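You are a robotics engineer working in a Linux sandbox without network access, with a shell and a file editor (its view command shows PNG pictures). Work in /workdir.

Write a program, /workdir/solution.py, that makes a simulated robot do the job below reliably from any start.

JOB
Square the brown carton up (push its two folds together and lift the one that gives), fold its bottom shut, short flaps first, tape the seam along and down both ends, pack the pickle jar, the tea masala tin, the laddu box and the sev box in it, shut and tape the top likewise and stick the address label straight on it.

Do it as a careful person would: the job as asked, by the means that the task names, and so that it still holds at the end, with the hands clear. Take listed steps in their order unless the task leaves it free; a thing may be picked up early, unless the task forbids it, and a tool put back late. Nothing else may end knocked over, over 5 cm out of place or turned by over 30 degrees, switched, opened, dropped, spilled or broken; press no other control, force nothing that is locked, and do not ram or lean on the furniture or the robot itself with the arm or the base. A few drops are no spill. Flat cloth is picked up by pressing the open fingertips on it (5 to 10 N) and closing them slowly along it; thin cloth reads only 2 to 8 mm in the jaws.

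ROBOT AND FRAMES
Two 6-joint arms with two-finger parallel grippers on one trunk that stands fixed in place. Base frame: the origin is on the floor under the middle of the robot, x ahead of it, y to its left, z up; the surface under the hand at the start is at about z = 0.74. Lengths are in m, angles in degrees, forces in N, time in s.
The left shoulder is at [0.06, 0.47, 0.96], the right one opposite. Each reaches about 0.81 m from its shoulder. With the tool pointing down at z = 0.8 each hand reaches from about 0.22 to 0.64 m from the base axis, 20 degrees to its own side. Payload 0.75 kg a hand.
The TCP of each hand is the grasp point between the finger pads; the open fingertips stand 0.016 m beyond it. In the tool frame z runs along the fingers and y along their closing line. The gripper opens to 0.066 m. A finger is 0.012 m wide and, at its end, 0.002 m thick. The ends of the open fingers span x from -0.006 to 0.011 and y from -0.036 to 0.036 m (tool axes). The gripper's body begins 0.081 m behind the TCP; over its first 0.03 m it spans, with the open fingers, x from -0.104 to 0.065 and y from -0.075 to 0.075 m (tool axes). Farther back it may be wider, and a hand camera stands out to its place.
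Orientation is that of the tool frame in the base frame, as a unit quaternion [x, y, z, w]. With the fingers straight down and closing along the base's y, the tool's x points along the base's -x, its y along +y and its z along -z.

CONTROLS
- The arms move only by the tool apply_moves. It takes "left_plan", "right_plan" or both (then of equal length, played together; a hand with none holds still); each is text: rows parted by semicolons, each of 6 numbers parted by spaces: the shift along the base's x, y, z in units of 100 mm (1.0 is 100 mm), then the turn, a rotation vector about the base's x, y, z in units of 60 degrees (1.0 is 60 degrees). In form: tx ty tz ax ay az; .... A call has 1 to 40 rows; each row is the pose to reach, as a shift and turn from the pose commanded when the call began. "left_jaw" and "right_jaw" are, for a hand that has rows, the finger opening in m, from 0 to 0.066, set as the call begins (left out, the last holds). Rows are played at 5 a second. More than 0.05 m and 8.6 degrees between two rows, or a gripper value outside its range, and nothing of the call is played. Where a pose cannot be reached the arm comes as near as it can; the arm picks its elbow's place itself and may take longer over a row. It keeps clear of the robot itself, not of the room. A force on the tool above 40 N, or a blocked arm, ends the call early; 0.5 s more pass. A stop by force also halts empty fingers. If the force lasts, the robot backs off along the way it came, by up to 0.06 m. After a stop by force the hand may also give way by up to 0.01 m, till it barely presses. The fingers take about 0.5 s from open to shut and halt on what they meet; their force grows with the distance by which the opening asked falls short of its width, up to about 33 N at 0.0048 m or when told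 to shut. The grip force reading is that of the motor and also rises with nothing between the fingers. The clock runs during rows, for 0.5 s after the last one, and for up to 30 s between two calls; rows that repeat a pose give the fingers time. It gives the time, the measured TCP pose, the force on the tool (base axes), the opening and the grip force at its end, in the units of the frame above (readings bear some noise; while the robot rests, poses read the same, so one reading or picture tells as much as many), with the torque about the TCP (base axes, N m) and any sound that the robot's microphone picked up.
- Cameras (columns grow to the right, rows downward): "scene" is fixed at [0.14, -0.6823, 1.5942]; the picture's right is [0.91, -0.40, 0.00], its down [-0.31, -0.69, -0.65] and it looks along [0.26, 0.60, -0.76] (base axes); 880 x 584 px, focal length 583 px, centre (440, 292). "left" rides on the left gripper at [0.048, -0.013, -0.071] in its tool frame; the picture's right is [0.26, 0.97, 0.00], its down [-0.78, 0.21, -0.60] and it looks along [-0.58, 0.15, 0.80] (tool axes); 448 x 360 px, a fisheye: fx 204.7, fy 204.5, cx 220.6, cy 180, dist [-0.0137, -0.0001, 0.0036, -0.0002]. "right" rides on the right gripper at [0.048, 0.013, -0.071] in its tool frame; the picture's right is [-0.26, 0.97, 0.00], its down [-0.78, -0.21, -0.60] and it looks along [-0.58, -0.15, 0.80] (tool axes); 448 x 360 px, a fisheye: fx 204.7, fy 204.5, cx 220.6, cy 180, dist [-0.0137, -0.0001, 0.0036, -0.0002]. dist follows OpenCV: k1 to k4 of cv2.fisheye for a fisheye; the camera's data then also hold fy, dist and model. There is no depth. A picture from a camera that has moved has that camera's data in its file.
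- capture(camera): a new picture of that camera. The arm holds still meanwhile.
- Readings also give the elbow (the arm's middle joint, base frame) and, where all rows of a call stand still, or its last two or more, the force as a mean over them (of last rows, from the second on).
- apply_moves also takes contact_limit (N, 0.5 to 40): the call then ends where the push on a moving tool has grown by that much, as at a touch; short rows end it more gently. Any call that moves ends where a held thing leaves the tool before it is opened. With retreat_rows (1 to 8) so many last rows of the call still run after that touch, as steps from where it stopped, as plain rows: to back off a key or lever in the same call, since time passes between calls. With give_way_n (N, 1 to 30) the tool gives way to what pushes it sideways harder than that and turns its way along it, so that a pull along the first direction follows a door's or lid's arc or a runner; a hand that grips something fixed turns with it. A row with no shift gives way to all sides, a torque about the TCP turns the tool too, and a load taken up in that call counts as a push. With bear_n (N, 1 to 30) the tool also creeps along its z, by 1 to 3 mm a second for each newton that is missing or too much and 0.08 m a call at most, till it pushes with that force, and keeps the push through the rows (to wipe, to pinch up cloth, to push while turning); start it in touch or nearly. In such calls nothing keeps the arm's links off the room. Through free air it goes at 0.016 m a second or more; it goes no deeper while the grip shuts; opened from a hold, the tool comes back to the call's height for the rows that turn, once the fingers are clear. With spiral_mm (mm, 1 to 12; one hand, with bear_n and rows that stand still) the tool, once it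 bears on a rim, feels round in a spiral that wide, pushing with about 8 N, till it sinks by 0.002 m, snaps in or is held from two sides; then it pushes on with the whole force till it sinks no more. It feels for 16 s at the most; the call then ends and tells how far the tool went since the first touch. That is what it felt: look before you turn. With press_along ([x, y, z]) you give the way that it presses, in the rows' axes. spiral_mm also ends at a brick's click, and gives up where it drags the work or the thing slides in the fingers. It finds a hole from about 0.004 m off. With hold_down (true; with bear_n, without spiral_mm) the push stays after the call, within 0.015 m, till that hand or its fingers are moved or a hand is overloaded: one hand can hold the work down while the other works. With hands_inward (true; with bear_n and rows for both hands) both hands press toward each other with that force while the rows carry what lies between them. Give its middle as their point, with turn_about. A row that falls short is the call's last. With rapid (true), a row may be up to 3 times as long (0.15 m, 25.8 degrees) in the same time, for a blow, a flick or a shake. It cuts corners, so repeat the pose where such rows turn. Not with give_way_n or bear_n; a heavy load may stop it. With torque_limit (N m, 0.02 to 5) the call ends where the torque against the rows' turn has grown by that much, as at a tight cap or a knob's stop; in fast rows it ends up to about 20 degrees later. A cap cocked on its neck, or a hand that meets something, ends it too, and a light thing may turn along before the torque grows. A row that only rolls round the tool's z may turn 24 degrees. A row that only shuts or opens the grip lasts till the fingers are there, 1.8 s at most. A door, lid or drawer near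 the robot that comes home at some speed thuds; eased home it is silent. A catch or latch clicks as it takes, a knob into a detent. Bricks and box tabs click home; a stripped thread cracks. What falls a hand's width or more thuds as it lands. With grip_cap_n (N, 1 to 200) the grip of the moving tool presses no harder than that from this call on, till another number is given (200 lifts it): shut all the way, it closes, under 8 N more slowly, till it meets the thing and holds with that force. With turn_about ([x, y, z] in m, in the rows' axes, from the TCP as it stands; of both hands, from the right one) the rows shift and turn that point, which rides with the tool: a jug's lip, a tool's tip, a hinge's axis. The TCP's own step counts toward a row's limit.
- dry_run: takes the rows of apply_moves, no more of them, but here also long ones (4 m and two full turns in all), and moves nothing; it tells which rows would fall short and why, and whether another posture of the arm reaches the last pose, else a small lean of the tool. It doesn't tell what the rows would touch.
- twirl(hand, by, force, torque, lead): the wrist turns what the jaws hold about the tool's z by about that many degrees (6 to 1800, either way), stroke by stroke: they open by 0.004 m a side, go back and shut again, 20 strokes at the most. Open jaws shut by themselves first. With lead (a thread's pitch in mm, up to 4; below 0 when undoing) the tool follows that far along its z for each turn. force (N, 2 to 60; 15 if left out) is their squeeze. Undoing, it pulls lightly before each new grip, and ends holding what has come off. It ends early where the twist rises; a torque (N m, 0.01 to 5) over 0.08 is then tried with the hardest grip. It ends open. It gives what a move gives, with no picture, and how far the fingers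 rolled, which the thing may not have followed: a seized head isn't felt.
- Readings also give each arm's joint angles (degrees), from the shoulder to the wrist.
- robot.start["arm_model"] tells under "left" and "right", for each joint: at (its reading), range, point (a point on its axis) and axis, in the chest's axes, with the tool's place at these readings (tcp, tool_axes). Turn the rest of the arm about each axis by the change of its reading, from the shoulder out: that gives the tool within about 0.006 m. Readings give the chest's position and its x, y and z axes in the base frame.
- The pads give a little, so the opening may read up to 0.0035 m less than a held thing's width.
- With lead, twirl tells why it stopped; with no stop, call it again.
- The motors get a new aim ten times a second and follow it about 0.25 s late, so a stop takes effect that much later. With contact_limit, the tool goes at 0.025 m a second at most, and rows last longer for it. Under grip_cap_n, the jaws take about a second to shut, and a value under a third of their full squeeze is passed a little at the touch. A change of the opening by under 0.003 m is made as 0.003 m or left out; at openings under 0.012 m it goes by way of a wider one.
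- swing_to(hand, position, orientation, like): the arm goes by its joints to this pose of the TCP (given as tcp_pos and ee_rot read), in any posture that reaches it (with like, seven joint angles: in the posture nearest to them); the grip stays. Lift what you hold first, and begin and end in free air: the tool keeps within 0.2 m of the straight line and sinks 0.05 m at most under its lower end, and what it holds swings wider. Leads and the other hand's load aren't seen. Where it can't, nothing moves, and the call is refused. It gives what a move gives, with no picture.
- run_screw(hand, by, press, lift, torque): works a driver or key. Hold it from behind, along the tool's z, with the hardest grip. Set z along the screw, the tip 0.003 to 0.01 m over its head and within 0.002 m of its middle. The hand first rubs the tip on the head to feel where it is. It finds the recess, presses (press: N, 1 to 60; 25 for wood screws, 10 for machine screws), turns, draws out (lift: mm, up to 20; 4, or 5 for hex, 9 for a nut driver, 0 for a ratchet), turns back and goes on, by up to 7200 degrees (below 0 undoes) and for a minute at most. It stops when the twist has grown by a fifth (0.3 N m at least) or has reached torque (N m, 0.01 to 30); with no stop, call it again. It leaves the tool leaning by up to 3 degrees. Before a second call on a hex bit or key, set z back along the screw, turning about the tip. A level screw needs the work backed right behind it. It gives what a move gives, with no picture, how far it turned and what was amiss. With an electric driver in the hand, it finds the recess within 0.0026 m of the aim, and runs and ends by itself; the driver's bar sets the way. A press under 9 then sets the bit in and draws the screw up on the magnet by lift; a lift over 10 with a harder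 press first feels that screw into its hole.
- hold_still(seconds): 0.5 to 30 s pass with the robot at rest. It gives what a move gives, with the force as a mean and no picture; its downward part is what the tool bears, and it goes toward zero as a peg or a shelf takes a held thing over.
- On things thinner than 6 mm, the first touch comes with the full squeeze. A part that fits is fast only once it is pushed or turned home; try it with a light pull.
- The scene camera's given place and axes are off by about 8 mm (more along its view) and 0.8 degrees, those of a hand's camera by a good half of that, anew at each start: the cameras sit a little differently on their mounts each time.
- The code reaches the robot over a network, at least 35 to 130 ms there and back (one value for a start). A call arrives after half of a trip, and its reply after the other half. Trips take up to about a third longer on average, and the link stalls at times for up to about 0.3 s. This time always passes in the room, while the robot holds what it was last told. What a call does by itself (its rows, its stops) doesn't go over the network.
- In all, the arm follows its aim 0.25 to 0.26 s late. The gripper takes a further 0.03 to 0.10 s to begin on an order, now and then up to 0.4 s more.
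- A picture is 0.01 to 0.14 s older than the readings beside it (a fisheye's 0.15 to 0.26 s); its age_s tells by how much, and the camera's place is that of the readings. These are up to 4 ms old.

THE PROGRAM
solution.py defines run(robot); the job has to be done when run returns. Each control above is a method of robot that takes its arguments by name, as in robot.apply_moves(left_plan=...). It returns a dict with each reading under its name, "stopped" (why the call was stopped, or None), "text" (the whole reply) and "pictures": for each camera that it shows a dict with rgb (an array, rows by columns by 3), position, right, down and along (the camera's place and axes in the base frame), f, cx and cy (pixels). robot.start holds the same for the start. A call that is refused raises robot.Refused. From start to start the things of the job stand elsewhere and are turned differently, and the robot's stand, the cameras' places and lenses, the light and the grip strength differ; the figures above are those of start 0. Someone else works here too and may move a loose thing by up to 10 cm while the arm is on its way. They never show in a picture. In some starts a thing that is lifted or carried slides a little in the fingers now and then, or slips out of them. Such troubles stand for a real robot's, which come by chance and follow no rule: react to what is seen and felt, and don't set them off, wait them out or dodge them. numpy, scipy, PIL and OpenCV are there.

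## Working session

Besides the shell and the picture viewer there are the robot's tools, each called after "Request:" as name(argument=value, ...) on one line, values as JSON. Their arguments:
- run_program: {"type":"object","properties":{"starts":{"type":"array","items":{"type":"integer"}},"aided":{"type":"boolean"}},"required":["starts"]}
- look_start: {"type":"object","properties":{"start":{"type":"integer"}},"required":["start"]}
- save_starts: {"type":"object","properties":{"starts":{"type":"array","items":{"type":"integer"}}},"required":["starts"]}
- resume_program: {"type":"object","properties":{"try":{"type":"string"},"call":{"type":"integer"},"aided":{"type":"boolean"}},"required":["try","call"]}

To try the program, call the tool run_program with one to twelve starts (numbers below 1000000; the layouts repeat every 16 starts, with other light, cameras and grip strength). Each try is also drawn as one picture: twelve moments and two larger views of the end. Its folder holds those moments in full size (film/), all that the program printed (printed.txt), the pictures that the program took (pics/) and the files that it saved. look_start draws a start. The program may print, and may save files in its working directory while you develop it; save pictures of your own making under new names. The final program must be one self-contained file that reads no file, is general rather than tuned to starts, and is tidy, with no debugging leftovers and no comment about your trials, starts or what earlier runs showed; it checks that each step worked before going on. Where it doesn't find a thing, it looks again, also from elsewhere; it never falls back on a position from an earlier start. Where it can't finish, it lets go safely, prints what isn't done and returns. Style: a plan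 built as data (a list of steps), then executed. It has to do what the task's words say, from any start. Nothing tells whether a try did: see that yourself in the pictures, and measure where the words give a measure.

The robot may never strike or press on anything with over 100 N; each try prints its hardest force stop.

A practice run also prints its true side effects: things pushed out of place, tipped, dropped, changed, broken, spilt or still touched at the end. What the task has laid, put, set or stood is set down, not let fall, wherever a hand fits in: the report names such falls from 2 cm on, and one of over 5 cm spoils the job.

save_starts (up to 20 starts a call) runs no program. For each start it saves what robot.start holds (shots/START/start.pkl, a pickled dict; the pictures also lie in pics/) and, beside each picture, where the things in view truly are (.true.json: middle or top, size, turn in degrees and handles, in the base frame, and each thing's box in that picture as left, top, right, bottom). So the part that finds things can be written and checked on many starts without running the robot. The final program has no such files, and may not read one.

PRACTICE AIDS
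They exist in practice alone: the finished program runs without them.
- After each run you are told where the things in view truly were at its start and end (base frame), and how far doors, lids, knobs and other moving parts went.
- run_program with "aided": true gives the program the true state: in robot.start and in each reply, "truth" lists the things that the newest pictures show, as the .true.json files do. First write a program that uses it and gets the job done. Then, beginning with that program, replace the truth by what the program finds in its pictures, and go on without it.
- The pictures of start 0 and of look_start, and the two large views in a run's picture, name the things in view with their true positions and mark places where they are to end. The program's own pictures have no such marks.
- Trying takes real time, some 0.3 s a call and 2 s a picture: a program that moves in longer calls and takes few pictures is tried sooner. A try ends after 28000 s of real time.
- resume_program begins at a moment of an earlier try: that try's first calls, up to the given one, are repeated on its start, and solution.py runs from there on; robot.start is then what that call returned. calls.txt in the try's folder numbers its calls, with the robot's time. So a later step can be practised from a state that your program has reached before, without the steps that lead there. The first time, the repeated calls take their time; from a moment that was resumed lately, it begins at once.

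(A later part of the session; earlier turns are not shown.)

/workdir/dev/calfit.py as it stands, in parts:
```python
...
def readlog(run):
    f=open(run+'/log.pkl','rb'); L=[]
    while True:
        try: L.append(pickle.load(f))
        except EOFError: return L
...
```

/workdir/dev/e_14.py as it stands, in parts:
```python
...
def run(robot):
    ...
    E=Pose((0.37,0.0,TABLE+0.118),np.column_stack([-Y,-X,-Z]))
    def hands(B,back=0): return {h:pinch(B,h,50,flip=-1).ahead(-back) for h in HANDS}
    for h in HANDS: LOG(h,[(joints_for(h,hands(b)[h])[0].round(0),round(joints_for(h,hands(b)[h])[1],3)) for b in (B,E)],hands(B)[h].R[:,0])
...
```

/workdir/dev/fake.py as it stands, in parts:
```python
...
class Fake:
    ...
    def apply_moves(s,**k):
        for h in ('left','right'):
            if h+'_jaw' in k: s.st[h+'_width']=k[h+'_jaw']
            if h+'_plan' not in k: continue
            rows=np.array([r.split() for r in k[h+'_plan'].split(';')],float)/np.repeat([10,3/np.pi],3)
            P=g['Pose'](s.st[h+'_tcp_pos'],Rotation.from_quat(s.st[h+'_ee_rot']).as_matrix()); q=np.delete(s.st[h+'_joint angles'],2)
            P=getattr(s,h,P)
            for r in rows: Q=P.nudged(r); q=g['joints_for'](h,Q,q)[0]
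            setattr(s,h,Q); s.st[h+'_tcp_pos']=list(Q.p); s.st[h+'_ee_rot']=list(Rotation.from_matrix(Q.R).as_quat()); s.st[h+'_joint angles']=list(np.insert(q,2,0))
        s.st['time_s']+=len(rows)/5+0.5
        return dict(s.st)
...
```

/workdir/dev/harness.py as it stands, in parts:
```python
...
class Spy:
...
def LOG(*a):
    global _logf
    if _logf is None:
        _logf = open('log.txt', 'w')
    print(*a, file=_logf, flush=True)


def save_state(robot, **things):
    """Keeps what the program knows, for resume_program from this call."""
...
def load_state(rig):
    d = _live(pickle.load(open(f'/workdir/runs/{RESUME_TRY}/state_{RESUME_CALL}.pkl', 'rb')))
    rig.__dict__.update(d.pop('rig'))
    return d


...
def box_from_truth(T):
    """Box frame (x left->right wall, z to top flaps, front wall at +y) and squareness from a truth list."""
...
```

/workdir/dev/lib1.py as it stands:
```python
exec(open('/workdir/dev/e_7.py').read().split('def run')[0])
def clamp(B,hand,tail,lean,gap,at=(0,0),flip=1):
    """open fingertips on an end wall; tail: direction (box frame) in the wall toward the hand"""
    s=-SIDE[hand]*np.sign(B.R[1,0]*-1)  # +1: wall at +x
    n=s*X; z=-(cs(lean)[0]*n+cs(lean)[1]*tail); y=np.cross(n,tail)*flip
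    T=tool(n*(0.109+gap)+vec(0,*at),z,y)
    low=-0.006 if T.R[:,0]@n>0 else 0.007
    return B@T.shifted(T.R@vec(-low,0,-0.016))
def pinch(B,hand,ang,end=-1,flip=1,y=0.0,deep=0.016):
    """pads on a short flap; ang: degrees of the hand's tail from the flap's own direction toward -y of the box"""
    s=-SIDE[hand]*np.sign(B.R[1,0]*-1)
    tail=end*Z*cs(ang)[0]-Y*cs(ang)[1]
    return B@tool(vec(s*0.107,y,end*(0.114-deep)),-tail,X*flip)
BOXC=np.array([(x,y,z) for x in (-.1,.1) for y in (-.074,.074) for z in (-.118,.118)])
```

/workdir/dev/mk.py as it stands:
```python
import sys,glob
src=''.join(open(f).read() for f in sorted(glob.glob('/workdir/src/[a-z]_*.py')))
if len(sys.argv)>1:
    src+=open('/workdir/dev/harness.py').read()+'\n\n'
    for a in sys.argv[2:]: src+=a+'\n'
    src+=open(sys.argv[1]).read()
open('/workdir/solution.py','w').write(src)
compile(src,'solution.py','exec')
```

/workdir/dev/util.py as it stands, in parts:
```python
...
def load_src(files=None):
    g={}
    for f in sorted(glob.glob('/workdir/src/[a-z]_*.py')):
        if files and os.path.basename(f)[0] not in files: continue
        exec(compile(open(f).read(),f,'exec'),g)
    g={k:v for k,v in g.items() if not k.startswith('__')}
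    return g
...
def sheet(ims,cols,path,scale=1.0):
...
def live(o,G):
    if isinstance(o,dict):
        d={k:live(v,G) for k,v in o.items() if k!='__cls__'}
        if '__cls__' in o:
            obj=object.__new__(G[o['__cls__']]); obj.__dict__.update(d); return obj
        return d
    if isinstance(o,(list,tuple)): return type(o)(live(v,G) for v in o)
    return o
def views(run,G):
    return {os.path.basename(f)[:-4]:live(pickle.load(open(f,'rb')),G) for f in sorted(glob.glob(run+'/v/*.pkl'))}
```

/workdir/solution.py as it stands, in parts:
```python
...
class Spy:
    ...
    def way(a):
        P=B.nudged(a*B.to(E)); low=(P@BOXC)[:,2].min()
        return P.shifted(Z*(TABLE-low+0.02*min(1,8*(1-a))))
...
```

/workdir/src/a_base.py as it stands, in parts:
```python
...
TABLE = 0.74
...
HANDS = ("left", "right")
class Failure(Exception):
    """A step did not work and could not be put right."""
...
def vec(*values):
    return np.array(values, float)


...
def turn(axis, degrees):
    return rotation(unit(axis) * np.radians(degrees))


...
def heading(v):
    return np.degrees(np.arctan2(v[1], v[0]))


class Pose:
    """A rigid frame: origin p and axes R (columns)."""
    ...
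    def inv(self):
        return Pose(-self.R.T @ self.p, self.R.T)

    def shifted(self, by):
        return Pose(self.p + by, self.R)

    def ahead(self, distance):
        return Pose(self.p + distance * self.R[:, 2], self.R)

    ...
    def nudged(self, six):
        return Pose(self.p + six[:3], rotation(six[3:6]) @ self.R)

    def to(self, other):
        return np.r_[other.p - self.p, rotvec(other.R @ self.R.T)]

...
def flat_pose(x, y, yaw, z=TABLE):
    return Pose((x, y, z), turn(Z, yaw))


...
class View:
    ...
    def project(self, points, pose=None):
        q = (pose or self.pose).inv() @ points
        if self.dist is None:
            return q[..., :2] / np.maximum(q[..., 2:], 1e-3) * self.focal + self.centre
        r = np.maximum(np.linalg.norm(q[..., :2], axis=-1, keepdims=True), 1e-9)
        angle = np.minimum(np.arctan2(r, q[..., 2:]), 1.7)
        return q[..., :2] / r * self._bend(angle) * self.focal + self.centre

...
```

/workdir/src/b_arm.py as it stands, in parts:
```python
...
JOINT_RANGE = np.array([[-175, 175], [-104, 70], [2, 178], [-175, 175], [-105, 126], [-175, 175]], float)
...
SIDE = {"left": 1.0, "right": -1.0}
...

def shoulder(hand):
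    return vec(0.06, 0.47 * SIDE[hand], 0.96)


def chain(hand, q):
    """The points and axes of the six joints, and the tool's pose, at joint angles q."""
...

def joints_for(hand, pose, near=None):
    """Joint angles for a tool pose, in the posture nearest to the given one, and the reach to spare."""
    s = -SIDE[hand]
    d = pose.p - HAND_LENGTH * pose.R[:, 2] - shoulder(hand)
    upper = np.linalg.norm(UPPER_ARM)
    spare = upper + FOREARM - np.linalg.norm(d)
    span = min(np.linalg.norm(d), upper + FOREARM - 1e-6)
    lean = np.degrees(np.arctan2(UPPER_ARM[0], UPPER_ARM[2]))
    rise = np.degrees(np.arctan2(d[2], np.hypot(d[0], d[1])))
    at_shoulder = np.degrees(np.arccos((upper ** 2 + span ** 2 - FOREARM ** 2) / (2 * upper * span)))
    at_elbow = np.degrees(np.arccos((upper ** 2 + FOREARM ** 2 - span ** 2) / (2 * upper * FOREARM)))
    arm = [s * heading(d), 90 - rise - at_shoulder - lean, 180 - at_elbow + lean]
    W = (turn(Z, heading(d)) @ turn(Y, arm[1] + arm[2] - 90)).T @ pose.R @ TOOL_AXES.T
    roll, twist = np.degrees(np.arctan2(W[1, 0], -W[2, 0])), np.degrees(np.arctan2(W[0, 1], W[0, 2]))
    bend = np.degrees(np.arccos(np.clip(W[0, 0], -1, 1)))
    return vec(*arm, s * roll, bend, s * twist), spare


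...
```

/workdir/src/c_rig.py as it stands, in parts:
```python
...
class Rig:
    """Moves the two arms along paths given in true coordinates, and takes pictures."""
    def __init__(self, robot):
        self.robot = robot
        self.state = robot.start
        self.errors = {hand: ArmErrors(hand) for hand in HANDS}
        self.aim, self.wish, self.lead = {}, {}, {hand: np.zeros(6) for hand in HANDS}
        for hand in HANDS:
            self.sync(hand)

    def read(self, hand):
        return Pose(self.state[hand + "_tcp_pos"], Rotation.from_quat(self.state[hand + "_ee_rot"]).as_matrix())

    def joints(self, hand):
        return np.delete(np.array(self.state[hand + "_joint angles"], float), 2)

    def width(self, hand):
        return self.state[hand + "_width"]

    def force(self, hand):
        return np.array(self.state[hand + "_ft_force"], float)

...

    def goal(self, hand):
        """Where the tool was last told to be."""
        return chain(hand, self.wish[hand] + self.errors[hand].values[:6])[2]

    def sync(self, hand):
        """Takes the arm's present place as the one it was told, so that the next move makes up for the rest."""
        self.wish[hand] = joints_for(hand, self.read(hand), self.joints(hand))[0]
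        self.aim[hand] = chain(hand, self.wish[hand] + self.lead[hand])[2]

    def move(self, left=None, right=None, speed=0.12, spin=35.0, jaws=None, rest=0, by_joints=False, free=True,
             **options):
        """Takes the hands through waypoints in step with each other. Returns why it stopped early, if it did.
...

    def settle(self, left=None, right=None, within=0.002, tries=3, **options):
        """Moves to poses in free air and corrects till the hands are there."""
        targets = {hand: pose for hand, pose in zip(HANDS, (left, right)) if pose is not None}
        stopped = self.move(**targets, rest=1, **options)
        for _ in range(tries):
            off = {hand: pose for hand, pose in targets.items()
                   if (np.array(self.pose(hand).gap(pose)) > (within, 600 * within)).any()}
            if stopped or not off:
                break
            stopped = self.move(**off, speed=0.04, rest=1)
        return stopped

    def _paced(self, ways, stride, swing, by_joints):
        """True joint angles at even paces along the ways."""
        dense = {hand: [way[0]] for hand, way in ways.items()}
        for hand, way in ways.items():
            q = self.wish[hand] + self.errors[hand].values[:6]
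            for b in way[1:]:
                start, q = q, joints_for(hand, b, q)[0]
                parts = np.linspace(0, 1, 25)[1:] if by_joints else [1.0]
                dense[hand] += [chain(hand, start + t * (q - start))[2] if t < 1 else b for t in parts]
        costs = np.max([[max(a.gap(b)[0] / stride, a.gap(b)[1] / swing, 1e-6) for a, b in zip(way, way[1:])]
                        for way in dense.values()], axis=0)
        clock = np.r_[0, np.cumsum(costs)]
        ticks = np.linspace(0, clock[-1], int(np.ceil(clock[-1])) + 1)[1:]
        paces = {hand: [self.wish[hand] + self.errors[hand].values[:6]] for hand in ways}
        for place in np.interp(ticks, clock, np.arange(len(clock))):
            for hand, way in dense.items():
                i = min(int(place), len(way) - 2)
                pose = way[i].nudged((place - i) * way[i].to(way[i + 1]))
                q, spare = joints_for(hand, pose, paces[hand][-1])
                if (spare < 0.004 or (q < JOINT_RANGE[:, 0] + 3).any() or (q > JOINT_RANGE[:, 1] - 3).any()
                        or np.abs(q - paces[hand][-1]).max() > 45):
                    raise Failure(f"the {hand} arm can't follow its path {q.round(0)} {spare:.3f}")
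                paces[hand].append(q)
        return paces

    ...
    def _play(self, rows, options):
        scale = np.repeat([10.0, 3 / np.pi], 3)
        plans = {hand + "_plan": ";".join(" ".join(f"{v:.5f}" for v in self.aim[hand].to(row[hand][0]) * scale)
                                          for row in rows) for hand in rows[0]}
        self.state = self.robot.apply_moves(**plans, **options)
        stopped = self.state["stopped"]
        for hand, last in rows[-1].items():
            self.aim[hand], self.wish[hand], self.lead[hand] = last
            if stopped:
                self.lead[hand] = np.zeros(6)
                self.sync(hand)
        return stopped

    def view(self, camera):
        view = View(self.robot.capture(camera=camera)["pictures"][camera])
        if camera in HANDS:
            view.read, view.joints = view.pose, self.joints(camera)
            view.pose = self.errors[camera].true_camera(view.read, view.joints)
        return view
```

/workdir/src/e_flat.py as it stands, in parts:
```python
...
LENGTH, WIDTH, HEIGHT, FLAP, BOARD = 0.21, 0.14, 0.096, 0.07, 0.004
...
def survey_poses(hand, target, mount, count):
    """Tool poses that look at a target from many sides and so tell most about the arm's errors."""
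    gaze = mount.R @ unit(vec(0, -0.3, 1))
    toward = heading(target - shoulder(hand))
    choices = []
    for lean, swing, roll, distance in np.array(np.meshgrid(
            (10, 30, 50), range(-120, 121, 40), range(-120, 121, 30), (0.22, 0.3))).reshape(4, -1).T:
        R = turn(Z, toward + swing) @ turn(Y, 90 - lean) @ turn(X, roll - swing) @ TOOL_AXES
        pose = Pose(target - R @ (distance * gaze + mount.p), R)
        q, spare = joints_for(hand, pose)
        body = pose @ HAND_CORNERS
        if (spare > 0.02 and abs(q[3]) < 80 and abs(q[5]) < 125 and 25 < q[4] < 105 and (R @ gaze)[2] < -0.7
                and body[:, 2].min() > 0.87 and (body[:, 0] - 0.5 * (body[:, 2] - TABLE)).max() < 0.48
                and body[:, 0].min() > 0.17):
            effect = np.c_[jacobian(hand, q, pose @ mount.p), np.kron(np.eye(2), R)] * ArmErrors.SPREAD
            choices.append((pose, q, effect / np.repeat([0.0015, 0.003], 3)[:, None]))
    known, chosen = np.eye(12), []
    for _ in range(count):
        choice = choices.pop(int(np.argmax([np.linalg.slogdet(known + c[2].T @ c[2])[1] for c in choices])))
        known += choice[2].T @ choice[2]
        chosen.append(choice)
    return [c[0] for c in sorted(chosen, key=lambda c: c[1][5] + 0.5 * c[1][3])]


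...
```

```bash
cd /workdir; sed -i 's/pinch(B,h,50,flip=-1)/pinch(B,h,30,flip=-1)/' dev/e_14.py; python3 dev/mk.py dev/e_14.py 'RESUME_CALL=80' "RESUME_TRY='029_start1'"; python3 dev/fake.py 2>&1 | tail -1; head -2 tmp/fake/log.txt
```

```text
fake ok, sim s 20
left [(array([ 77.,  31., 124., -87.,  58., 151.]), np.float64(0.271)), (array([ 42.,  43.,  49.,  21., 110.,  45.]), np.float64(0.033))] [-0.5007 -0.0021 -0.8656]
right [(array([ 79.,  39., 105., -80.,  60., 138.]), np.float64(0.193)), (array([ 42.,  43.,  49.,  21., 110.,  45.]), np.float64(0.033))] [-0.5007 -0.0021 -0.8656]
```

Request:
resume_program(try="029_start1", call=80, aided=true)

```text
start 1: the program ran to its end; ended at 160 s after 15 calls; force stops 0; side effects: none; picture: runs/035_start1/film.png
truly, at the start (base frame, m): brown carton middle [0.427, 0.05, 0.742], turned -91.0 degrees; pickle jar middle [0.53, 0.464, 0.78], turned -54.0 degrees; brown carton inside top [0.384, 0.051, 0.813], turned -91.0 degrees; tea masala tin middle [0.576, 0.379, 0.779], turned -68.0 degrees; laddu box middle [0.44, 0.415, 0.764], turned -59.0 degrees; sev box middle [0.486, 0.33, 0.766], turned -59.0 degrees; address label middle [0.382, -0.46, 0.815], turned -82.0 degrees; brown carton back bottom flap middle [0.34, -0.088, 0.751], turned to 0.0 degrees (shut 90.0, open 0.0); brown carton front bottom flap middle [0.343, 0.052, 0.742], turned to 0.0 degrees (shut 90.0, open 0.0); brown carton back wall middle [0.424, -0.09, 0.751], turned to 178.0 degrees (shut 90.0, open 0.0); brown carton left bottom flap middle [0.347, 0.087, 0.748], turned to 0.0 degrees (shut 90.0, open 0.0); brown carton left wall middle [0.427, 0.085, 0.748], turned to 2.0 degrees (shut 90.0, open 0.0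); brown carton back top flap middle [0.508, -0.091, 0.751], turned to 0.0 degrees (shut 90.0, open 0.0); brown carton front top flap middle [0.51, 0.049, 0.742], turned to 0.0 degrees (shut 90.0, open 0.0); brown carton left top flap middle [0.507, 0.084, 0.748], turned to 0.0 degrees (shut 90.0, open 0.0); yellow tray middle [0.505, 0.395, 0.746], turned -62.0 degrees
truly, at the end (base frame, m): brown carton middle [0.423, 0.021, 0.742], turned -83.0 degrees; pickle jar middle [0.53, 0.464, 0.78], turned -54.0 degrees; tea masala tin middle [0.576, 0.379, 0.779], turned -68.0 degrees; laddu box middle [0.44, 0.415, 0.764], turned -59.0 degrees; sev box middle [0.486, 0.33, 0.766], turned -59.0 degrees; address label middle [0.382, -0.46, 0.815], turned -82.0 degrees; brown carton back bottom flap middle [0.343, -0.016, 0.884], turned to -1.1 degrees (shut 90.0, open 0.0); brown carton back wall middle [0.426, -0.006, 0.883], turned to 101.2 degrees (shut 90.0, open 0.0); brown carton right bottom flap middle [0.358, -0.108, 0.812], turned to 0.6 degrees (shut 90.0, open 0.0); brown carton left bottom flap middle [0.332, 0.104, 0.813], turned to -0.0 degrees (shut 90.0, open 0.0); brown carton left wall middle [0.411, 0.114, 0.813], turned to 78.8 degrees (shut 90.0, open 0.0); brown carton right wall middle [0.438, -0.098, 0.812], turned to 78.8 degrees (shut 90.0, open 0.0); brown carton back top flap middle [0.509, 0.005, 0.883], turned to 0.0 degrees (shut 90.0, open 0.0); brown carton left top flap middle [0.491, 0.124, 0.813], turned to -0.0 degrees (shut 90.0, open 0.0); brown carton right top flap middle [0.517, -0.088, 0.812], turned to 0.0 degrees (shut 90.0, open 0.0); brown carton front bottom flap middle [0.34, 0.011, 0.742], turned to 1.1 degrees (shut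 90.0, open 0.0)
truly, parts that move: brown carton back bottom flap turns from 90 (shut) to 0 (open) degrees: 0 at the start, -1.1 to 1.6 on the way, -1.1 at the end; brown carton front bottom flap turns from 90 (shut) to 0 (open) degrees: 0 at the start, 0 to 1.3 on the way, 1.1 at the end; brown carton back wall turns from 90 (shut) to 0 (open) degrees: 178 at the start, 88.1 to 178 on the way, 101.2 at the end; brown carton left bottom flap turns from 90 (shut) to 0 (open) degrees: 0 at the start, 0 to 0 on the way, -0 at the end; brown carton left wall turns from 90 (shut) to 0 (open) degrees: 2 at the start, 2 to 91.9 on the way, 78.8 at the end; brown carton back top flap turns from 90 (shut) to 0 (open) degrees: 0 at the start, 0 to 0 on the way, 0 at the end; brown carton front top flap turns from 90 (shut) to 0 (open) degrees: 0 at the start, 0 to 1.1 on the way, 1.1 at the end; brown carton left top flap turns from 90 (shut) to 0 (open) degrees: 0 at the start, 0 to 0 on the way, -0 at the end
```

```bash
cd /workdir; tail -n +3 $(ls -d runs/*|tail -1)/log.txt | cut -c1-190; cd dev; python3 show.py -s 0.9 -c 5
```

```text
   mv 81 ('l', [1, 1, -2, 1, 0, 0], [1, -1, 2]) ('r', [-1, 0, 4, -2, -1, -1], [0, 5, -2])
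   mv 82 ('l', [-4, 2, 15, 0, 0, 0], [-1, 0, 2]) ('r', [-2, -1, 11, 0, 0, 0], [0, 1, 2])
   mv 83 ('l', [-46, 2, 39, 0, 0, 0], [-1, 0, 1]) ('r', [-44, -1, 35, 0, 0, 0], [-2, -2, 4])
   mv 84 ('l', [0, 0, 0, 0, 0, 0], [-1, 0, 2]) ('r', [0, 0, -1, 0, 0, 0], [-2, 0, 6])
  BOX pinched [85] p [0.3965 0.0099 0.8084] x -93.5 0.0 z up 90.1 th 67.3 {'lb': -0.0, 'bb': 1.2, 'fb': 1.3, 'bt': 0.0, 'lt': -0.0, 'ft': 0.9}
0.0 0.0
== state saved at call 85  t 146.5
   mv 86 ('l', [0, 4, -2, 1, 0, 0], [0, 0, -3]) ('r', [1, -4, -2, -1, 0, 0], [-1, 0, -2])
  BOX lift [87] p [0.4175 0.0105 0.8146] x -85.9 0.1 z up 91.9 th 78.1 {'lb': -0.0, 'bb': 0.2, 'fb': 1.3, 'lt': -0.0, 'bt': 0.0, 'ft': 1.0}
[array([ 0. ,  0.4, -2.6]), array([-0.8,  0.5, -2. ])]
   mv 88 ('l', [0, 3, -1, 0, 0, 0], [-2, 2, 2]) ('r', [2, -5, -4, -1, 0, 0], [-1, -3, 2])
[array([-1.5,  2.2,  1.6]), array([-1.2, -3.4,  1.8])]
   mv 89 ('l', [-1, 4, -5, 1, 0, 0], [-2, 4, 0]) ('r', [0, -3, -3, -1, 0, 0], [-2, -4, -1])
  BOX half [90] p [0.4244 0.0076 0.8126] x -82.9 0.0 z up 89.9 th 78.8 {'bb': -1.1, 'lb': -0.0, 'lt': -0.0, 'bt': 0.0, 'fb': 1.1, 'ft': 1.1}
   mv 91 ('l', [0, 4, -7, 1, 0, 0], [-6, 6, -2]) ('r', [1, -3, -5, -1, 1, 0], [-5, -4, -1])
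  BOX down [92] p [0.4244 0.0076 0.8126] x -82.9 0.0 z up 89.9 th 78.8 {'bb': -1.1, 'lb': -0.0, 'lt': -0.0, 'bt': 0.0, 'fb': 1.1, 'ft': 1.1}
   mv 93 ('l', [0, 4, -7, 1, 0, 0], [-5, 5, -1]) ('r', [1, -3, -5, -1, 1, 0], [-2, -2, -1])
   mv 94 ('l', [1, 4, -9, 1, 0, 0], [-6, 5, -2]) ('r', [1, -4, -7, -1, 1, 0], [-6, -5, -2])
  BOX free [95] p [0.4244 0.0076 0.8126] x -82.9 0.0 z up 89.9 th 78.8 {'bb': -1.1, 'lb': -0.0, 'bt': 0.0, 'lt': -0.0, 'fb': 1.1, 'ft': 1.1}
== state saved at call 95  t 160.3
/workdir/runs/035_start1 5
```

View /workdir/tmp/a.png

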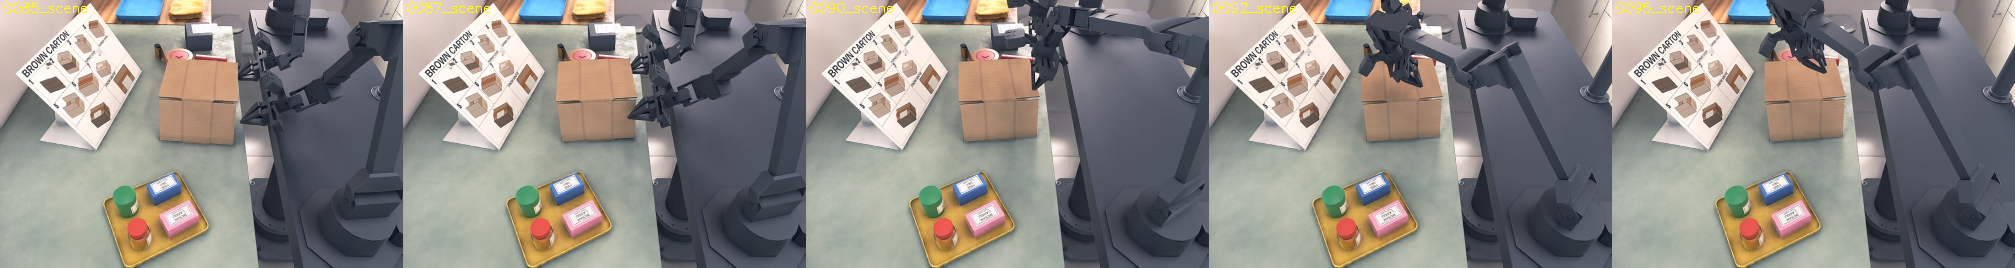

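```bash
cd /workdir/dev; python3 -c "
from calfit import *
L=readlog('/workdir/runs/035_start1')
for r in L[:4]+L[5:6]:
    print(r['n'],r['reply']['stopped'],[k for k in r['reply'] if not k.startswith(('left','right'))]); print(r['reply']['text'][:700].split('time_s')[0]); print(len(r['kw'].get('left_plan','').split(';')))
"
```

```text
81 None ['stopped', 'text', 'time_s', 'chest position', 'chest axes', 'truth']

18
82 None ['stopped', 'text', 'time_s', 'chest position', 'chest axes', 'truth']

6
83 None ['stopped', 'text', 'time_s', 'chest position', 'chest axes', 'truth']

8
84 None ['stopped', 'text', 'time_s', 'chest position', 'chest axes', 'truth']

5
86 None ['stopped', 'text', 'time_s', 'chest position', 'chest axes', 'truth']

8
```

```bash
cd /workdir/dev; python3 -c "
from calfit import *
L=readlog('/workdir/runs/035_start1')
for r in L[2:3]:
    print(r['reply']['text'])
for r in L[:4]: print(r['reply']['time_s'],r['reply']['left_tcp_pos'],r['reply']['left_joint angles'],r['reply']['left_elbow'],r['kw']['left_plan'].split(';')[-1])
"
```

```text
time_s: 144.7
left_tcp_pos: [0.2572, 0.1561, 0.8455]
left_ee_rot: [-0.021, 0.879, 0.005, 0.476]
left_ft_force: [-0.6, -0.3, 1.3]
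left_torque: [0.0, -0.07, 0.07]
left_width: 0.0399
left_grip_force: 0.0
left_joint angles: [84.6, 22.7, 0.0, 127.2, -74.5, 60.2, 145.4]
left_elbow: [0.0758, 0.3001, 1.2143]
left hand out of reach, approached as far as the arm can: row 1 (row 1: the arm would meet the robot's body; short by 0.007 m and 0.0 degrees)
right_tcp_pos: [0.271, -0.0699, 0.8532]
right_ee_rot: [0.013, 0.859, 0.007, 0.512]
right_ft_force: [-1.9, -1.8, 4.4]
right_torque: [0.0, 0.22, 0.03]
right_width: 0.0399
right_grip_force: 0.1
right_joint angles: [84.9, 32.6, 0.0, 108.1, -74.5, 65.3, 137.7]
right_elbow: [0.079, -0.2592, 1.1809]
right hand out of reach, approached as far as the arm can: row 1 (row 1: the arm would meet the robot's body; short by 0.006 m and 1.0 degrees)
left joints allow a turn about the tool's z of: [0.0, -30.0]
right joints allow a turn about the tool's z of: [30.0, 0.0]
chest position: [0.0001, 0.0001, 0.96]
chest axes: [[1.0, 0.0, 0.0], [0.0, 1.0, 0.0], [0.0, 0.0, 1.0]]
142.2 [0.2346, 0.1526, 0.9234] [88.7, 10.1, 0.0, 125.0, -65.0, 67.5, 129.9] [0.0629, 0.3591, 1.245] -1.01771 -2.67752 -1.12155 0.06834 -0.88977 0.03385
143.8 [0.2562, 0.156, 0.846] [84.9, 22.7, 0.0, 127.2, -74.3, 60.4, 145.2] [0.075, 0.2999, 1.214] 0.27983 -0.00184 -0.89916 -0.02769 0.00220 0.02350
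144.7 [0.2572, 0.1561, 0.8455] [84.6, 22.7, 0.0, 127.2, -74.5, 60.2, 145.4] [0.0758, 0.3001, 1.2143] 0.47398 -0.02167 -0.38889 -0.01220 0.00297 0.00507
146.5 [0.2572, 0.1564, 0.8451] [84.6, 22.7, 0.0, 127.2, -74.4, 60.1, 145.2] [0.0758, 0.3001, 1.2143] 0.00001 -0.00013 0.00037 -0.00011 -0.00001 0.00000
```

```bash
cd /workdir
python3 - <<'EOF'
s=open('src/b_arm.py').read()
s=s.replace('''def joints_for(hand, pose, near=None):
    """Joint angles for a tool pose, in the posture nearest to the given one, and the reach to spare."""''','''def joints_for(hand, pose):
    """Joint angles for a tool pose, with the wrist bent forward, and the reach to spare."""''')
s+='''

# ---------------------------------------------------------------- room to move

class Solid:
    """A block, or a cylinder about its z, that the arms must keep clear of."""

    def __init__(self, pose, half, cylinder=False):
        self.pose, self.half, self.cylinder = pose, np.array(half, float), cylinder

    def distance(self, points):
        local = np.abs((points - self.pose.p) @ self.pose.R)
        if self.cylinder:
            local[..., 0], local[..., 1] = np.hypot(local[..., 0], local[..., 1]), 0
        out = local - self.half
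        return np.linalg.norm(np.maximum(out, 0), axis=-1) + np.minimum(out.max(-1), 0)


FINGER_BALLS = [(0.002, 0.001, 0.012, 0.005)] + [
    (side * x, y, z, radius) for side in (-1, 1) for x, y, z, radius in
    ((0.005, 0.004, 0.0, 0.006), (0.01, 0.007, -0.017, 0.009), (0.016, 0.011, -0.04, 0.012), (0.014, 0.012, -0.063, 0.014))]
BODY_BALLS = ([(x, y, -0.098, 0.018) for x in (-0.012, 0.012) for y in (-0.058, -0.03, 0, 0.03, 0.058)]
              + [(0, 0, z, 0.037) for z in (-0.125, -0.16, -0.2)] + [(-0.045, 0, -0.125, 0.02)]
              + [(-0.081, y, z, 0.023) for y in (-0.008, 0.008) for z in (-0.104, -0.125)])
FINGERS = 2 * len(FINGER_BALLS)


def hand_balls(hand, width):
    """Balls (x, y, z and radius, in the tool's frame) that cover a hand; those of the fingers come first."""
    fingers = [(x, side * (y + width / 2), z, radius) for side in (-1, 1) for x, y, z, radius in FINGER_BALLS]
    return np.array(fingers + BODY_BALLS + [(0.05, -0.013 * SIDE[hand], z, 0.017) for z in (-0.083, -0.1)])


def arm_balls(hand, q, on_tool):
    points, _, pose = chain(hand, q)
    links = [(*(points[0] + t * (points[2] - points[0])), 0.045) for t in (0.6, 0.8, 1.0)]
    links += [(*(points[2] + t * (points[3] - points[2])), 0.036) for t in np.arange(1, 7) / 7]
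    return np.r_[np.c_[pose @ on_tool[:, :3], on_tool[:, 3]], links]


def apart(a, b):
    """The least gap between two sets of balls, or between each pair of two series of sets."""
    gaps = np.linalg.norm(a[..., :, None, :3] - b[..., None, :, :3], axis=-1) - a[..., :, None, 3] - b[..., None, :, 3]
    return gaps.min((-1, -2))


def ease(hand, poses):
    """The joint angles along poses, and how far they keep from all limits, reckoned as a length."""
    angles, spare = (np.array(part) for part in zip(*(joints_for(hand, pose) for pose in poses)))
    limits = min((angles - JOINT_RANGE[:, 0]).min(), (JOINT_RANGE[:, 1] - angles).min(), angles[:, 4].min() - 12) - 3
    leap = 60 - np.abs(np.diff(angles, axis=0)).max(initial=0)
    return angles, min(spare.min() - 0.004, 0.002 * limits, 0.002 * leap)
'''
open('src/b_arm.py','w').write(s)
s=open('src/c_rig.py').read()
s=s.replace("joints_for(hand, self.read(hand), self.joints(hand))","joints_for(hand, self.read(hand))").replace("joints_for(hand, b, q)","joints_for(hand, b)").replace("joints_for(hand, pose, paces[hand][-1])","joints_for(hand, pose)")
s=s.replace('''        stopped = self.state["stopped"]
''','''        stopped = self.state["stopped"] or ("out of reach" if "out of reach" in self.state["text"] else None)
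''')
s=s.replace('''        self.aim, self.wish, self.lead = {}, {}, {hand: np.zeros(6) for hand in HANDS}
''','''        self.aim, self.wish, self.lead = {}, {}, {hand: np.zeros(6) for hand in HANDS}
        self.load = {hand: np.zeros((0, 4)) for hand in HANDS}
        self.solids = {"table": [Solid(Pose((0.7, 0, TABLE - 0.1)), (0.52, 1.0, 0.1))],
                       "trunk": [Solid(Pose((-0.1, 0, 0.63)), (0.275, 0.7, 0.205))]}
''')
s=s.replace('''    def settle(self''','''    def balls(self, hand, angles=None, width=None):
        """The balls that cover an arm and its load at each of a series of true joint angles."""
        angles = [self.true_joints(hand)] if angles is None else angles
        on_tool = np.r_[hand_balls(hand, self.width(hand) if width is None else width), self.load[hand]]
        return np.array([arm_balls(hand, q, on_tool) for q in angles])

    def gaps(self, balls, touch=(), ignore=()):
        """For each set of balls, its least gap to the things in the room. The fingers may touch some of them."""
        least = np.full(len(balls), 1.0)
        for name, solids in self.solids.items():
            part = balls[:, FINGERS:] if name in touch else balls
            for solid in solids if name not in ignore else ():
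                least = np.minimum(least, (solid.distance(part[..., :3]) - part[..., 3]).min(1))
        return least

    def room(self, hand, poses, width=None, touch=(), ignore=(), alone=True):
        """How much room an arm has along poses: the least of its gaps and of what keeps it from its limits."""
        angles, slack = ease(hand, poses)
        if slack < 0:
            return slack - 0.1
        balls = self.balls(hand, angles, width)
        beside = 1.0 if alone else apart(balls, self.balls(other(hand))).min() - 0.02
        return min(slack, beside, self.gaps(balls, touch, ignore).min())

    def travel(self, left=None, right=None, jaws=None, speed=0.25, spin=42.0, rest=0):
        """Takes the hands through free air to poses, round whatever stands in the way."""
        targets = {hand: pose for hand, pose in zip(HANDS, (left, right)) if pose is not None}
        widths = {hand: max(self.width(hand), (jaws or {}).get(hand, 0)) for hand in HANDS}
        ends = {hand: (self.true_joints(hand), joints_for(hand, targets[hand])[0] if hand in targets
                       else self.true_joints(hand)) for hand in HANDS}
        for routes in self._routes(ends, widths):
            ways = {hand: [chain(hand, q)[2] for q in routes[hand][1:]] for hand in targets}
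            stopped = self.move(**ways, jaws=jaws, speed=speed, spin=spin, rest=rest, by_joints=True)
            if stopped:
                raise Failure("an arm was stopped on its way: " + stopped)
            return
        raise Failure("there is no free way for the " + " and ".join(targets) + " arm")

    def _routes(self, ends, widths):
        """Series of joint angles from start to end for both arms that keep clear of everything."""
        dice = np.random.default_rng(0)

        def sweep(hand, route):
            share = np.linspace(0, 1, 13)[:, None]
            return self.balls(hand, np.concatenate([a + share * (b - a) for a, b in zip(route, route[1:])]), widths[hand])

        def clear(gaps):
            share = np.linspace(0, 1, len(gaps))
            return (gaps >= np.minimum(np.minimum(gaps[0] + 0.1 * share, gaps[-1] + 0.1 * (1 - share)) - 0.004, 0.025)).all()

        def detours(hand):
            start, end = ends[hand]
            yield [start, start + (end - start) / 3, end + (start - end) / 3, end]
            if np.abs(end - start).max() > 0.01:
                for size in np.linspace(0.03, 0.25, 150):
                    vias = []
                    for q, far in ((start, end), (end, start)):
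                        pose = chain(hand, q + dice.uniform(0, 0.3) * (far - q) * dice.integers(2))[2]
                        pose = pose.shifted(size * (dice.normal(size=3) * 0.4 + Z * dice.random())).ahead(-size * dice.random())
                        angles, slack = ease(hand, [pose])
                        vias += [angles[0]] if slack > 0.01 else []
                    if len(vias) == 2:
                        yield [start, *vias, end]

        found = {hand: [] for hand in HANDS}
        sources = {hand: detours(hand) for hand in HANDS}
        for _ in range(150):
            for hand in HANDS:
                route = next(sources[hand], None)
                balls = None if route is None else sweep(hand, route)
                if route is not None and clear(self.gaps(balls)):
                    found[hand].append((route, balls))
                    for partner, others in found[other(hand)][:6]:
                        if clear(apart(balls, others) - 0.015):
                            yield {hand: route, other(hand): partner}

    def settle(self''')
s=s.replace('''    def goal(self, hand):
        """Where the tool was last told to be."""
        return chain(hand, self.wish[hand] + self.errors[hand].values[:6])[2]
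''','''    def true_joints(self, hand):
        return self.wish[hand] + self.errors[hand].values[:6]

    def goal(self, hand):
        """Where the tool was last told to be."""
        return chain(hand, self.true_joints(hand))[2]
''')
s=s.replace("q = self.wish[hand] + self.errors[hand].values[:6]\n","q = self.true_joints(hand)\n").replace("{hand: [self.wish[hand] + self.errors[hand].values[:6]] for hand in ways}","{hand: [self.true_joints(hand)] for hand in ways}")
open('src/c_rig.py','w').write(s)
s=open('src/b_arm.py').read()
s=s.replace('''def shoulder(hand):''','''def other(hand):
    return HANDS[1 - HANDS.index(hand)]


def shoulder(hand):''')
open('src/b_arm.py','w').write(s)
s=open('dev/fake.py').read()
s=s.replace("g['joints_for'](h,Q,q)","g['joints_for'](h,Q)")
open('dev/fake.py','w').write(s)
EOF
cat > src/f_carton.py <<'EOF'


# ---------------------------------------------------------------- the erected carton

WALLS = {"front": (Y, LENGTH / 2, 0.048), "back": (-Y, LENGTH / 2, 0.048),
         "left": (-X, WIDTH / 2, 0.044), "right": (X, WIDTH / 2, 0.044)}
ENDS = {"bottom": -1.0, "top": 1.0}


def cos_sin(degrees):
    return np.cos(np.radians(degrees)), np.sin(np.radians(degrees))


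class Carton:
    """The carton's pose (x along it, z toward its top), the angle of its corner and those of its flaps (90: shut)."""

    def __init__(self, pose, corner=90.0, flaps=None):
        self.pose, self.corner = pose, corner
        self.flaps = {(wall, end): 0.0 for wall in WALLS for end in ENDS}
        self.flaps.update(flaps or {})

    def moved(self, pose):
        return Carton(pose, self.corner, self.flaps)

    def wall(self, name):
        """The frame of a wall: in its middle, y outward and z toward the carton's top."""
        c, s = cos_sin(self.corner)
        side = WALLS[name][0].sum()
        middle, out = (vec(-c, s, 0) * WIDTH / 2, Y) if name in ("front", "back") else (X * LENGTH / 2, vec(s, c, 0))
        return self.pose @ Pose(side * (middle + out * BOARD / 2), np.column_stack([np.cross(side * out, Z), side * out, Z]))

    def flap(self, name, end, angle=None):
        """The frame of a flap: on its hinge, y out of its outer face and z toward its free edge."""
        angle = self.flaps[name, end] if angle is None else angle
        return self.wall(name) @ Pose(ENDS[end] * WALLS[name][2] * Z, turn(Y, 90 - 90 * ENDS[end]) @ turn(X, angle))

    def panels(self):
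        """Walls and flaps as solids, by name."""
        panels = {}
        for name, (_, half, height) in WALLS.items():
            panels[name] = Solid(self.wall(name), (half + BOARD / 2, BOARD / 2, height))
            for end in ENDS:
                panels[name, end] = Solid(self.flap(name, end).ahead(FLAP / 2), (half - 0.003, BOARD / 2, FLAP / 2))
        return panels
EOF
cat >> dev/harness.py <<'EOF'


def TRUE_CARTON(rig, tag='', cams=('scene',), old=None):
    T = {}
    for cam in cams:
        rig.view(cam)
        T.update({t['name']: t for t in rig.robot.fresh})
    B, th, _ = box_from_truth(list(T.values()))
    flaps = dict(old.flaps) if old else {}
    flaps.update({tuple(n.split()[2:4]): t['now'] for n, t in T.items() if 'flap' in n})
    K = Carton(B, th, flaps)
    LOG(f'  K {tag} [{rig.robot.n}]', B.p.round(3), 'x', round(heading(B.R[:, 0]), 1), round(np.degrees(np.arcsin(B.R[2, 0])), 1), 'zup', round(np.degrees(np.arccos(np.clip(B.R[2, 2], -1, 1))), 1), 'th', th,
        ' '.join(e + ':' + ','.join(str(round(K.flaps[w, e])) + ('' if f'brown carton {w} {e} flap' in T else '?') for w in WALLS) for e in ENDS))
    rig.solids['carton'] = list(K.panels().values())
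    return K


def TRUE_WORLD(rig, start):
    T = {}
    for s in (start % 16, start % 16 + 16):
        for c in ('scene', 'left', 'right'):
            for t in json.load(open(f'/workdir/shots/{s}/pics/000_{c}.true.json'))['things']: T.setdefault(t['name'], t)
    if start % 16 == 1: T['red tape gun'] = dict(centre=[0.446, -0.28, 0.769], yaw=-7)
    for n in ('pickle jar', 'tea masala tin', 'laddu box', 'sev box', 'yellow tray'):
        t = T[n]; rig.solids[n] = [Solid(Pose(t['centre'], turn(Z, t['yaw'])), np.array(t['size']) / 2, 'jar' in n or 'tin' in n)]
    t = T['address label']; rig.solids['feeder'] = [Solid(Pose((*t['centre'][:2], 0.778), turn(Z, t['yaw'])), (0.055, 0.09, 0.038))]
    t = T['red tape gun']; G = flat_pose(*t['centre'][:2], t['yaw'], 0.769) @ Pose((0.139, -0.055, 0))
    rig.solids['gun'] = [Solid(G @ Pose((-0.107, 0.06, 0)), (0.052, 0.052, 0.029), True), Solid(G @ Pose((-0.23, 0.038, 0)), (0.062, 0.012, 0.018)), Solid(G @ Pose((-0.06, 0.01, 0)), (0.075, 0.025, 0.029))]
    rig.solids['leaflet'] = [Solid(Pose((0.61, 0, TABLE), turn(Y, 30)) @ Pose((0.1, 0, 0.15)), (0.1, 0.25, 0.17))]
    return T, G
EOF
cat > tmp/t.py <<'EOF'
import sys; sys.path.insert(0,'/workdir/dev')
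from calfit import *
G=load_src(); globals().update(G)
ims=[]
for run,n in (('031_start1',87),('031_start1',89),('035_start1',87),('029_start1',69)):
    v=views('/workdir/runs/'+run,G)[f'{n:04d}_scene']; st=[r for r in readlog('/workdir/runs/'+run) if r['n']==n][0]['state']
    import glob
    S=live(pickle.load(open(sorted(glob.glob('/workdir/runs/'+run+'/state_*'))[0],'rb')),G)
    im=cv2.resize(v.rgb,None,fx=2,fy=2,interpolation=cv2.INTER_CUBIC); im=np.clip(im*1.5,0,255).astype(np.uint8)
    for h in HANDS:
        q=np.delete(st[h+'_joint angles'],2)+S['rig']['errors'][h].values[:6]
        b=arm_balls(h,q,hand_balls(h,st[h+'_width']))
        for p,r in zip(b[:,:3],b[:,3]):
            c=(v.project(p)+.5)*2; cv2.circle(im,tuple(c.astype(int)),int(r*v.focal[0]*2/((v.pose.inv()@p)[2])),(0,255,0),1)
    ims.append(im[0:760,560:1400])
sheet(ims,2,'/workdir/tmp/a.png',0.85)
EOF
python3 tmp/t.py
```

```text
(no output)
```

View /workdir/tmp/a.png

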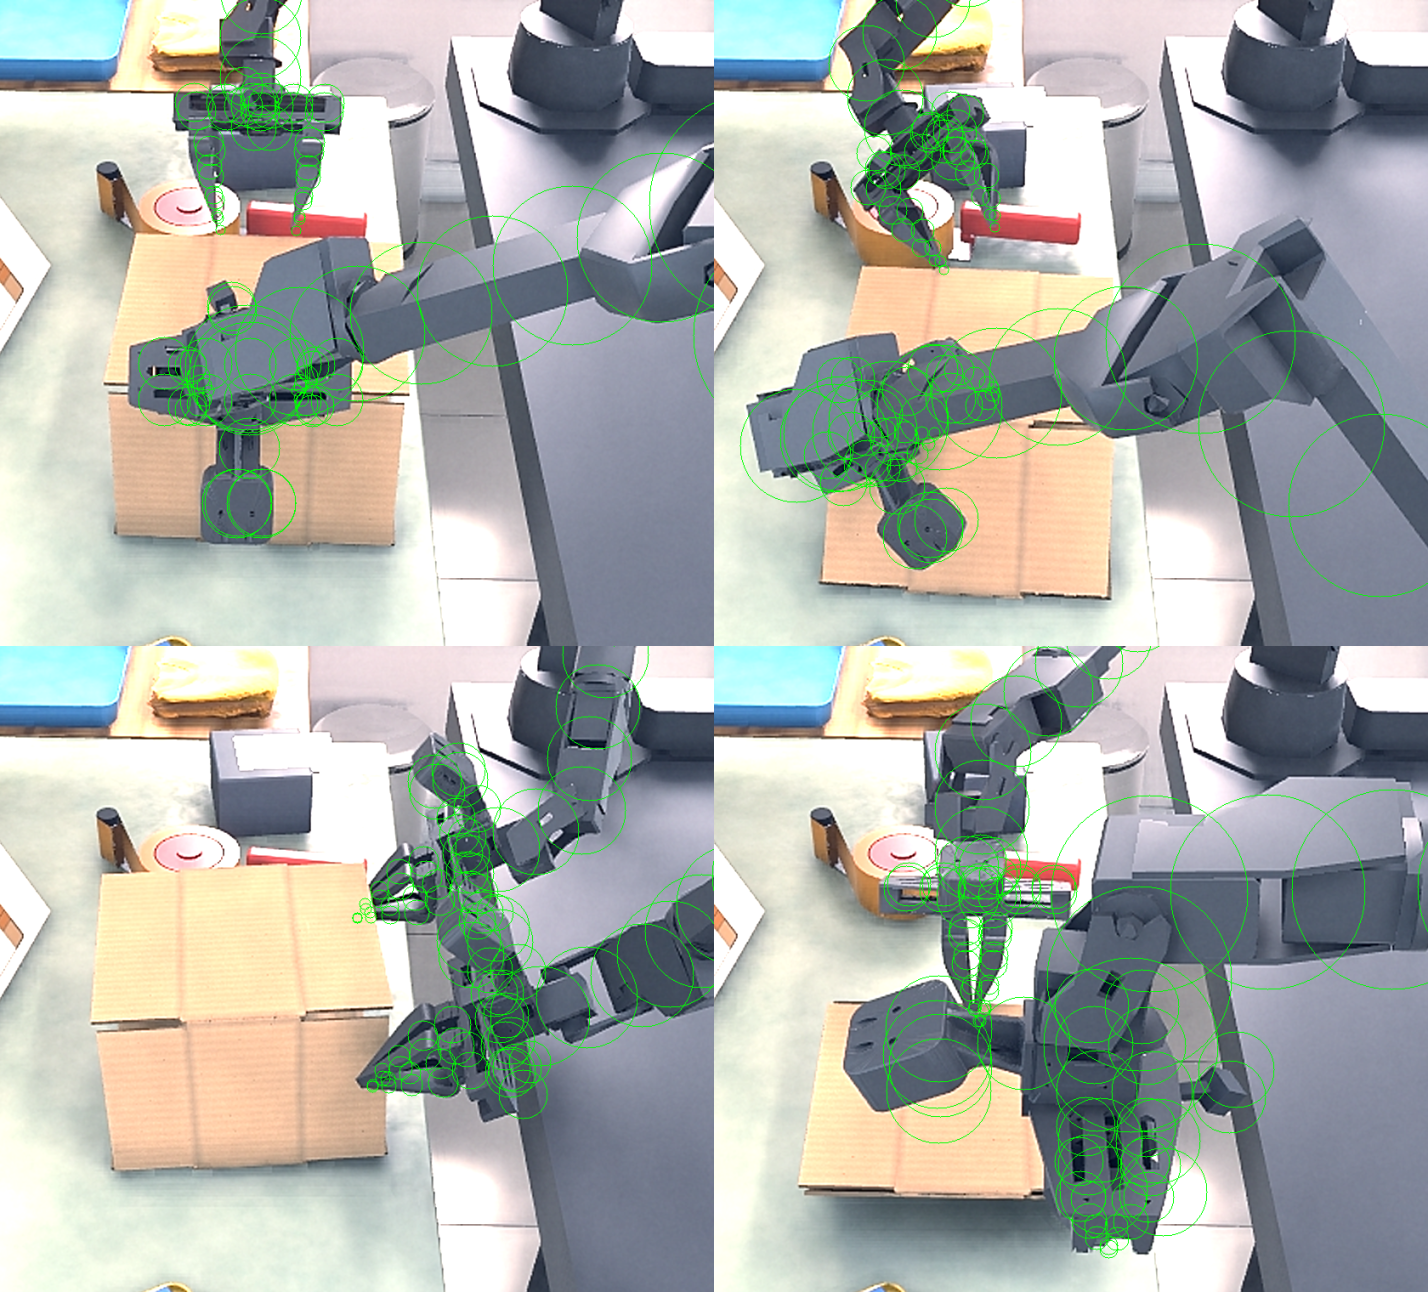

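```bash
cd /workdir; sed -i 's/for z in (-0.104, -0.125)\])/for z in (-0.104, -0.135)])/; s/\[(0, 0, z, 0.037) for z in (-0.125, -0.16, -0.2)\]/[(0, 0, -0.125, 0.035), (0, 0, -0.16, 0.037), (0, 0, -0.2, 0.044)]/' src/b_arm.py
cat > dev/e_14.py <<'EOF'
exec(open('/workdir/dev/lib1.py').read())
import itertools
def run(robot):
    robot=Spy(robot); rig=Rig(robot); S=load_state(rig); B=S['B']; TRUE_WORLD(rig,1)
    rig.solids['carton']=list(Carton(B).panels().values())
    E=Pose((0.37,0.0,TABLE+0.118),np.column_stack([-Y,-X,-Z]))
    def way(a):
        P=B.nudged(a*B.to(E)); low=(P@BOXC)[:,2].min()
        return P.shifted(Z*(TABLE-low+0.02*min(1,8*a,8*(1-a))))
    P={}
    for h in HANDS:
        def score(o):
            g=[pinch(way(a),h,*o) for a in np.linspace(0,1,7)]
            return min(rig.room(h,[g[0].ahead(-0.04),g[0]],0.04,touch=['carton']),rig.room(h,g,0.0,ignore=['carton']))
        P[h]=max(itertools.product((25,30,35,40,45),[-1],(1,-1),(-0.03,-0.015,0,0.015)),key=score); LOG(h,P[h],score(P[h]))
    def hands(B,back=0): return {h:pinch(B,h,*P[h]).ahead(-back) for h in HANDS}
    rig.travel(**hands(B,0.04),jaws={'left':0.04,'right':0.04},rest=1)
    rig.move(**hands(B,0.02),speed=0.05); rig.move(**hands(B),speed=0.05,rest=1)
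    rig.move(jaws={'left':0,'right':0},rest=4,free=False); TRUE_CARTON(rig,'pinched'); LOG(rig.width('left'),rig.width('right'))
    save_state(robot,rig=rig,B=B)
    rig.move(**hands(B.shifted(Z*0.06)),speed=0.06,rest=3,free=False); TRUE_CARTON(rig,'lift'); LOG([rig.force(h) for h in HANDS])
    rig.move(**hands(B.shifted(Z*0.03)),speed=0.06,rest=3,free=False); LOG([rig.force(h) for h in HANDS])
    W=[hands(way(a)) for a in np.linspace(0,1,17)[2:]]
    rig.move(**{h:[w[h] for w in W[:7]] for h in HANDS},speed=0.08,spin=25,free=False); TRUE_CARTON(rig,'half')
    rig.move(**{h:[w[h] for w in W[7:]] for h in HANDS},speed=0.08,spin=25,free=False,rest=1); TRUE_CARTON(rig,'down')
    rig.move(jaws={'left':0.03,'right':0.03},rest=3)
    rig.move(**{h:p.shifted(Z*0.04-X*0.03) for h,p in hands(E).items()}); K=TRUE_CARTON(rig,'free')
    save_state(robot,rig=rig,K=K)
EOF
python3 dev/mk.py dev/e_14.py 'RESUME_CALL=80' "RESUME_TRY='029_start1'"; time python3 dev/fake.py 2>&1 | tail -3; head -3 tmp/fake/log.txt
```

```text
fake ok, sim s 21
left (35, -1, -1, -0.015) 0.007618278338228095
right (35, -1, -1, -0.015) 0.007502286239271034
   mv 81 ('l', [2, -2, -6, 0, 1, 0], [1, 0, 0]) ('r', [2, 0, -27, 1, 2, 1], [0, 0, -3])
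real	0m1.287s
user	0m1.464s
sys	0m0.028s
```

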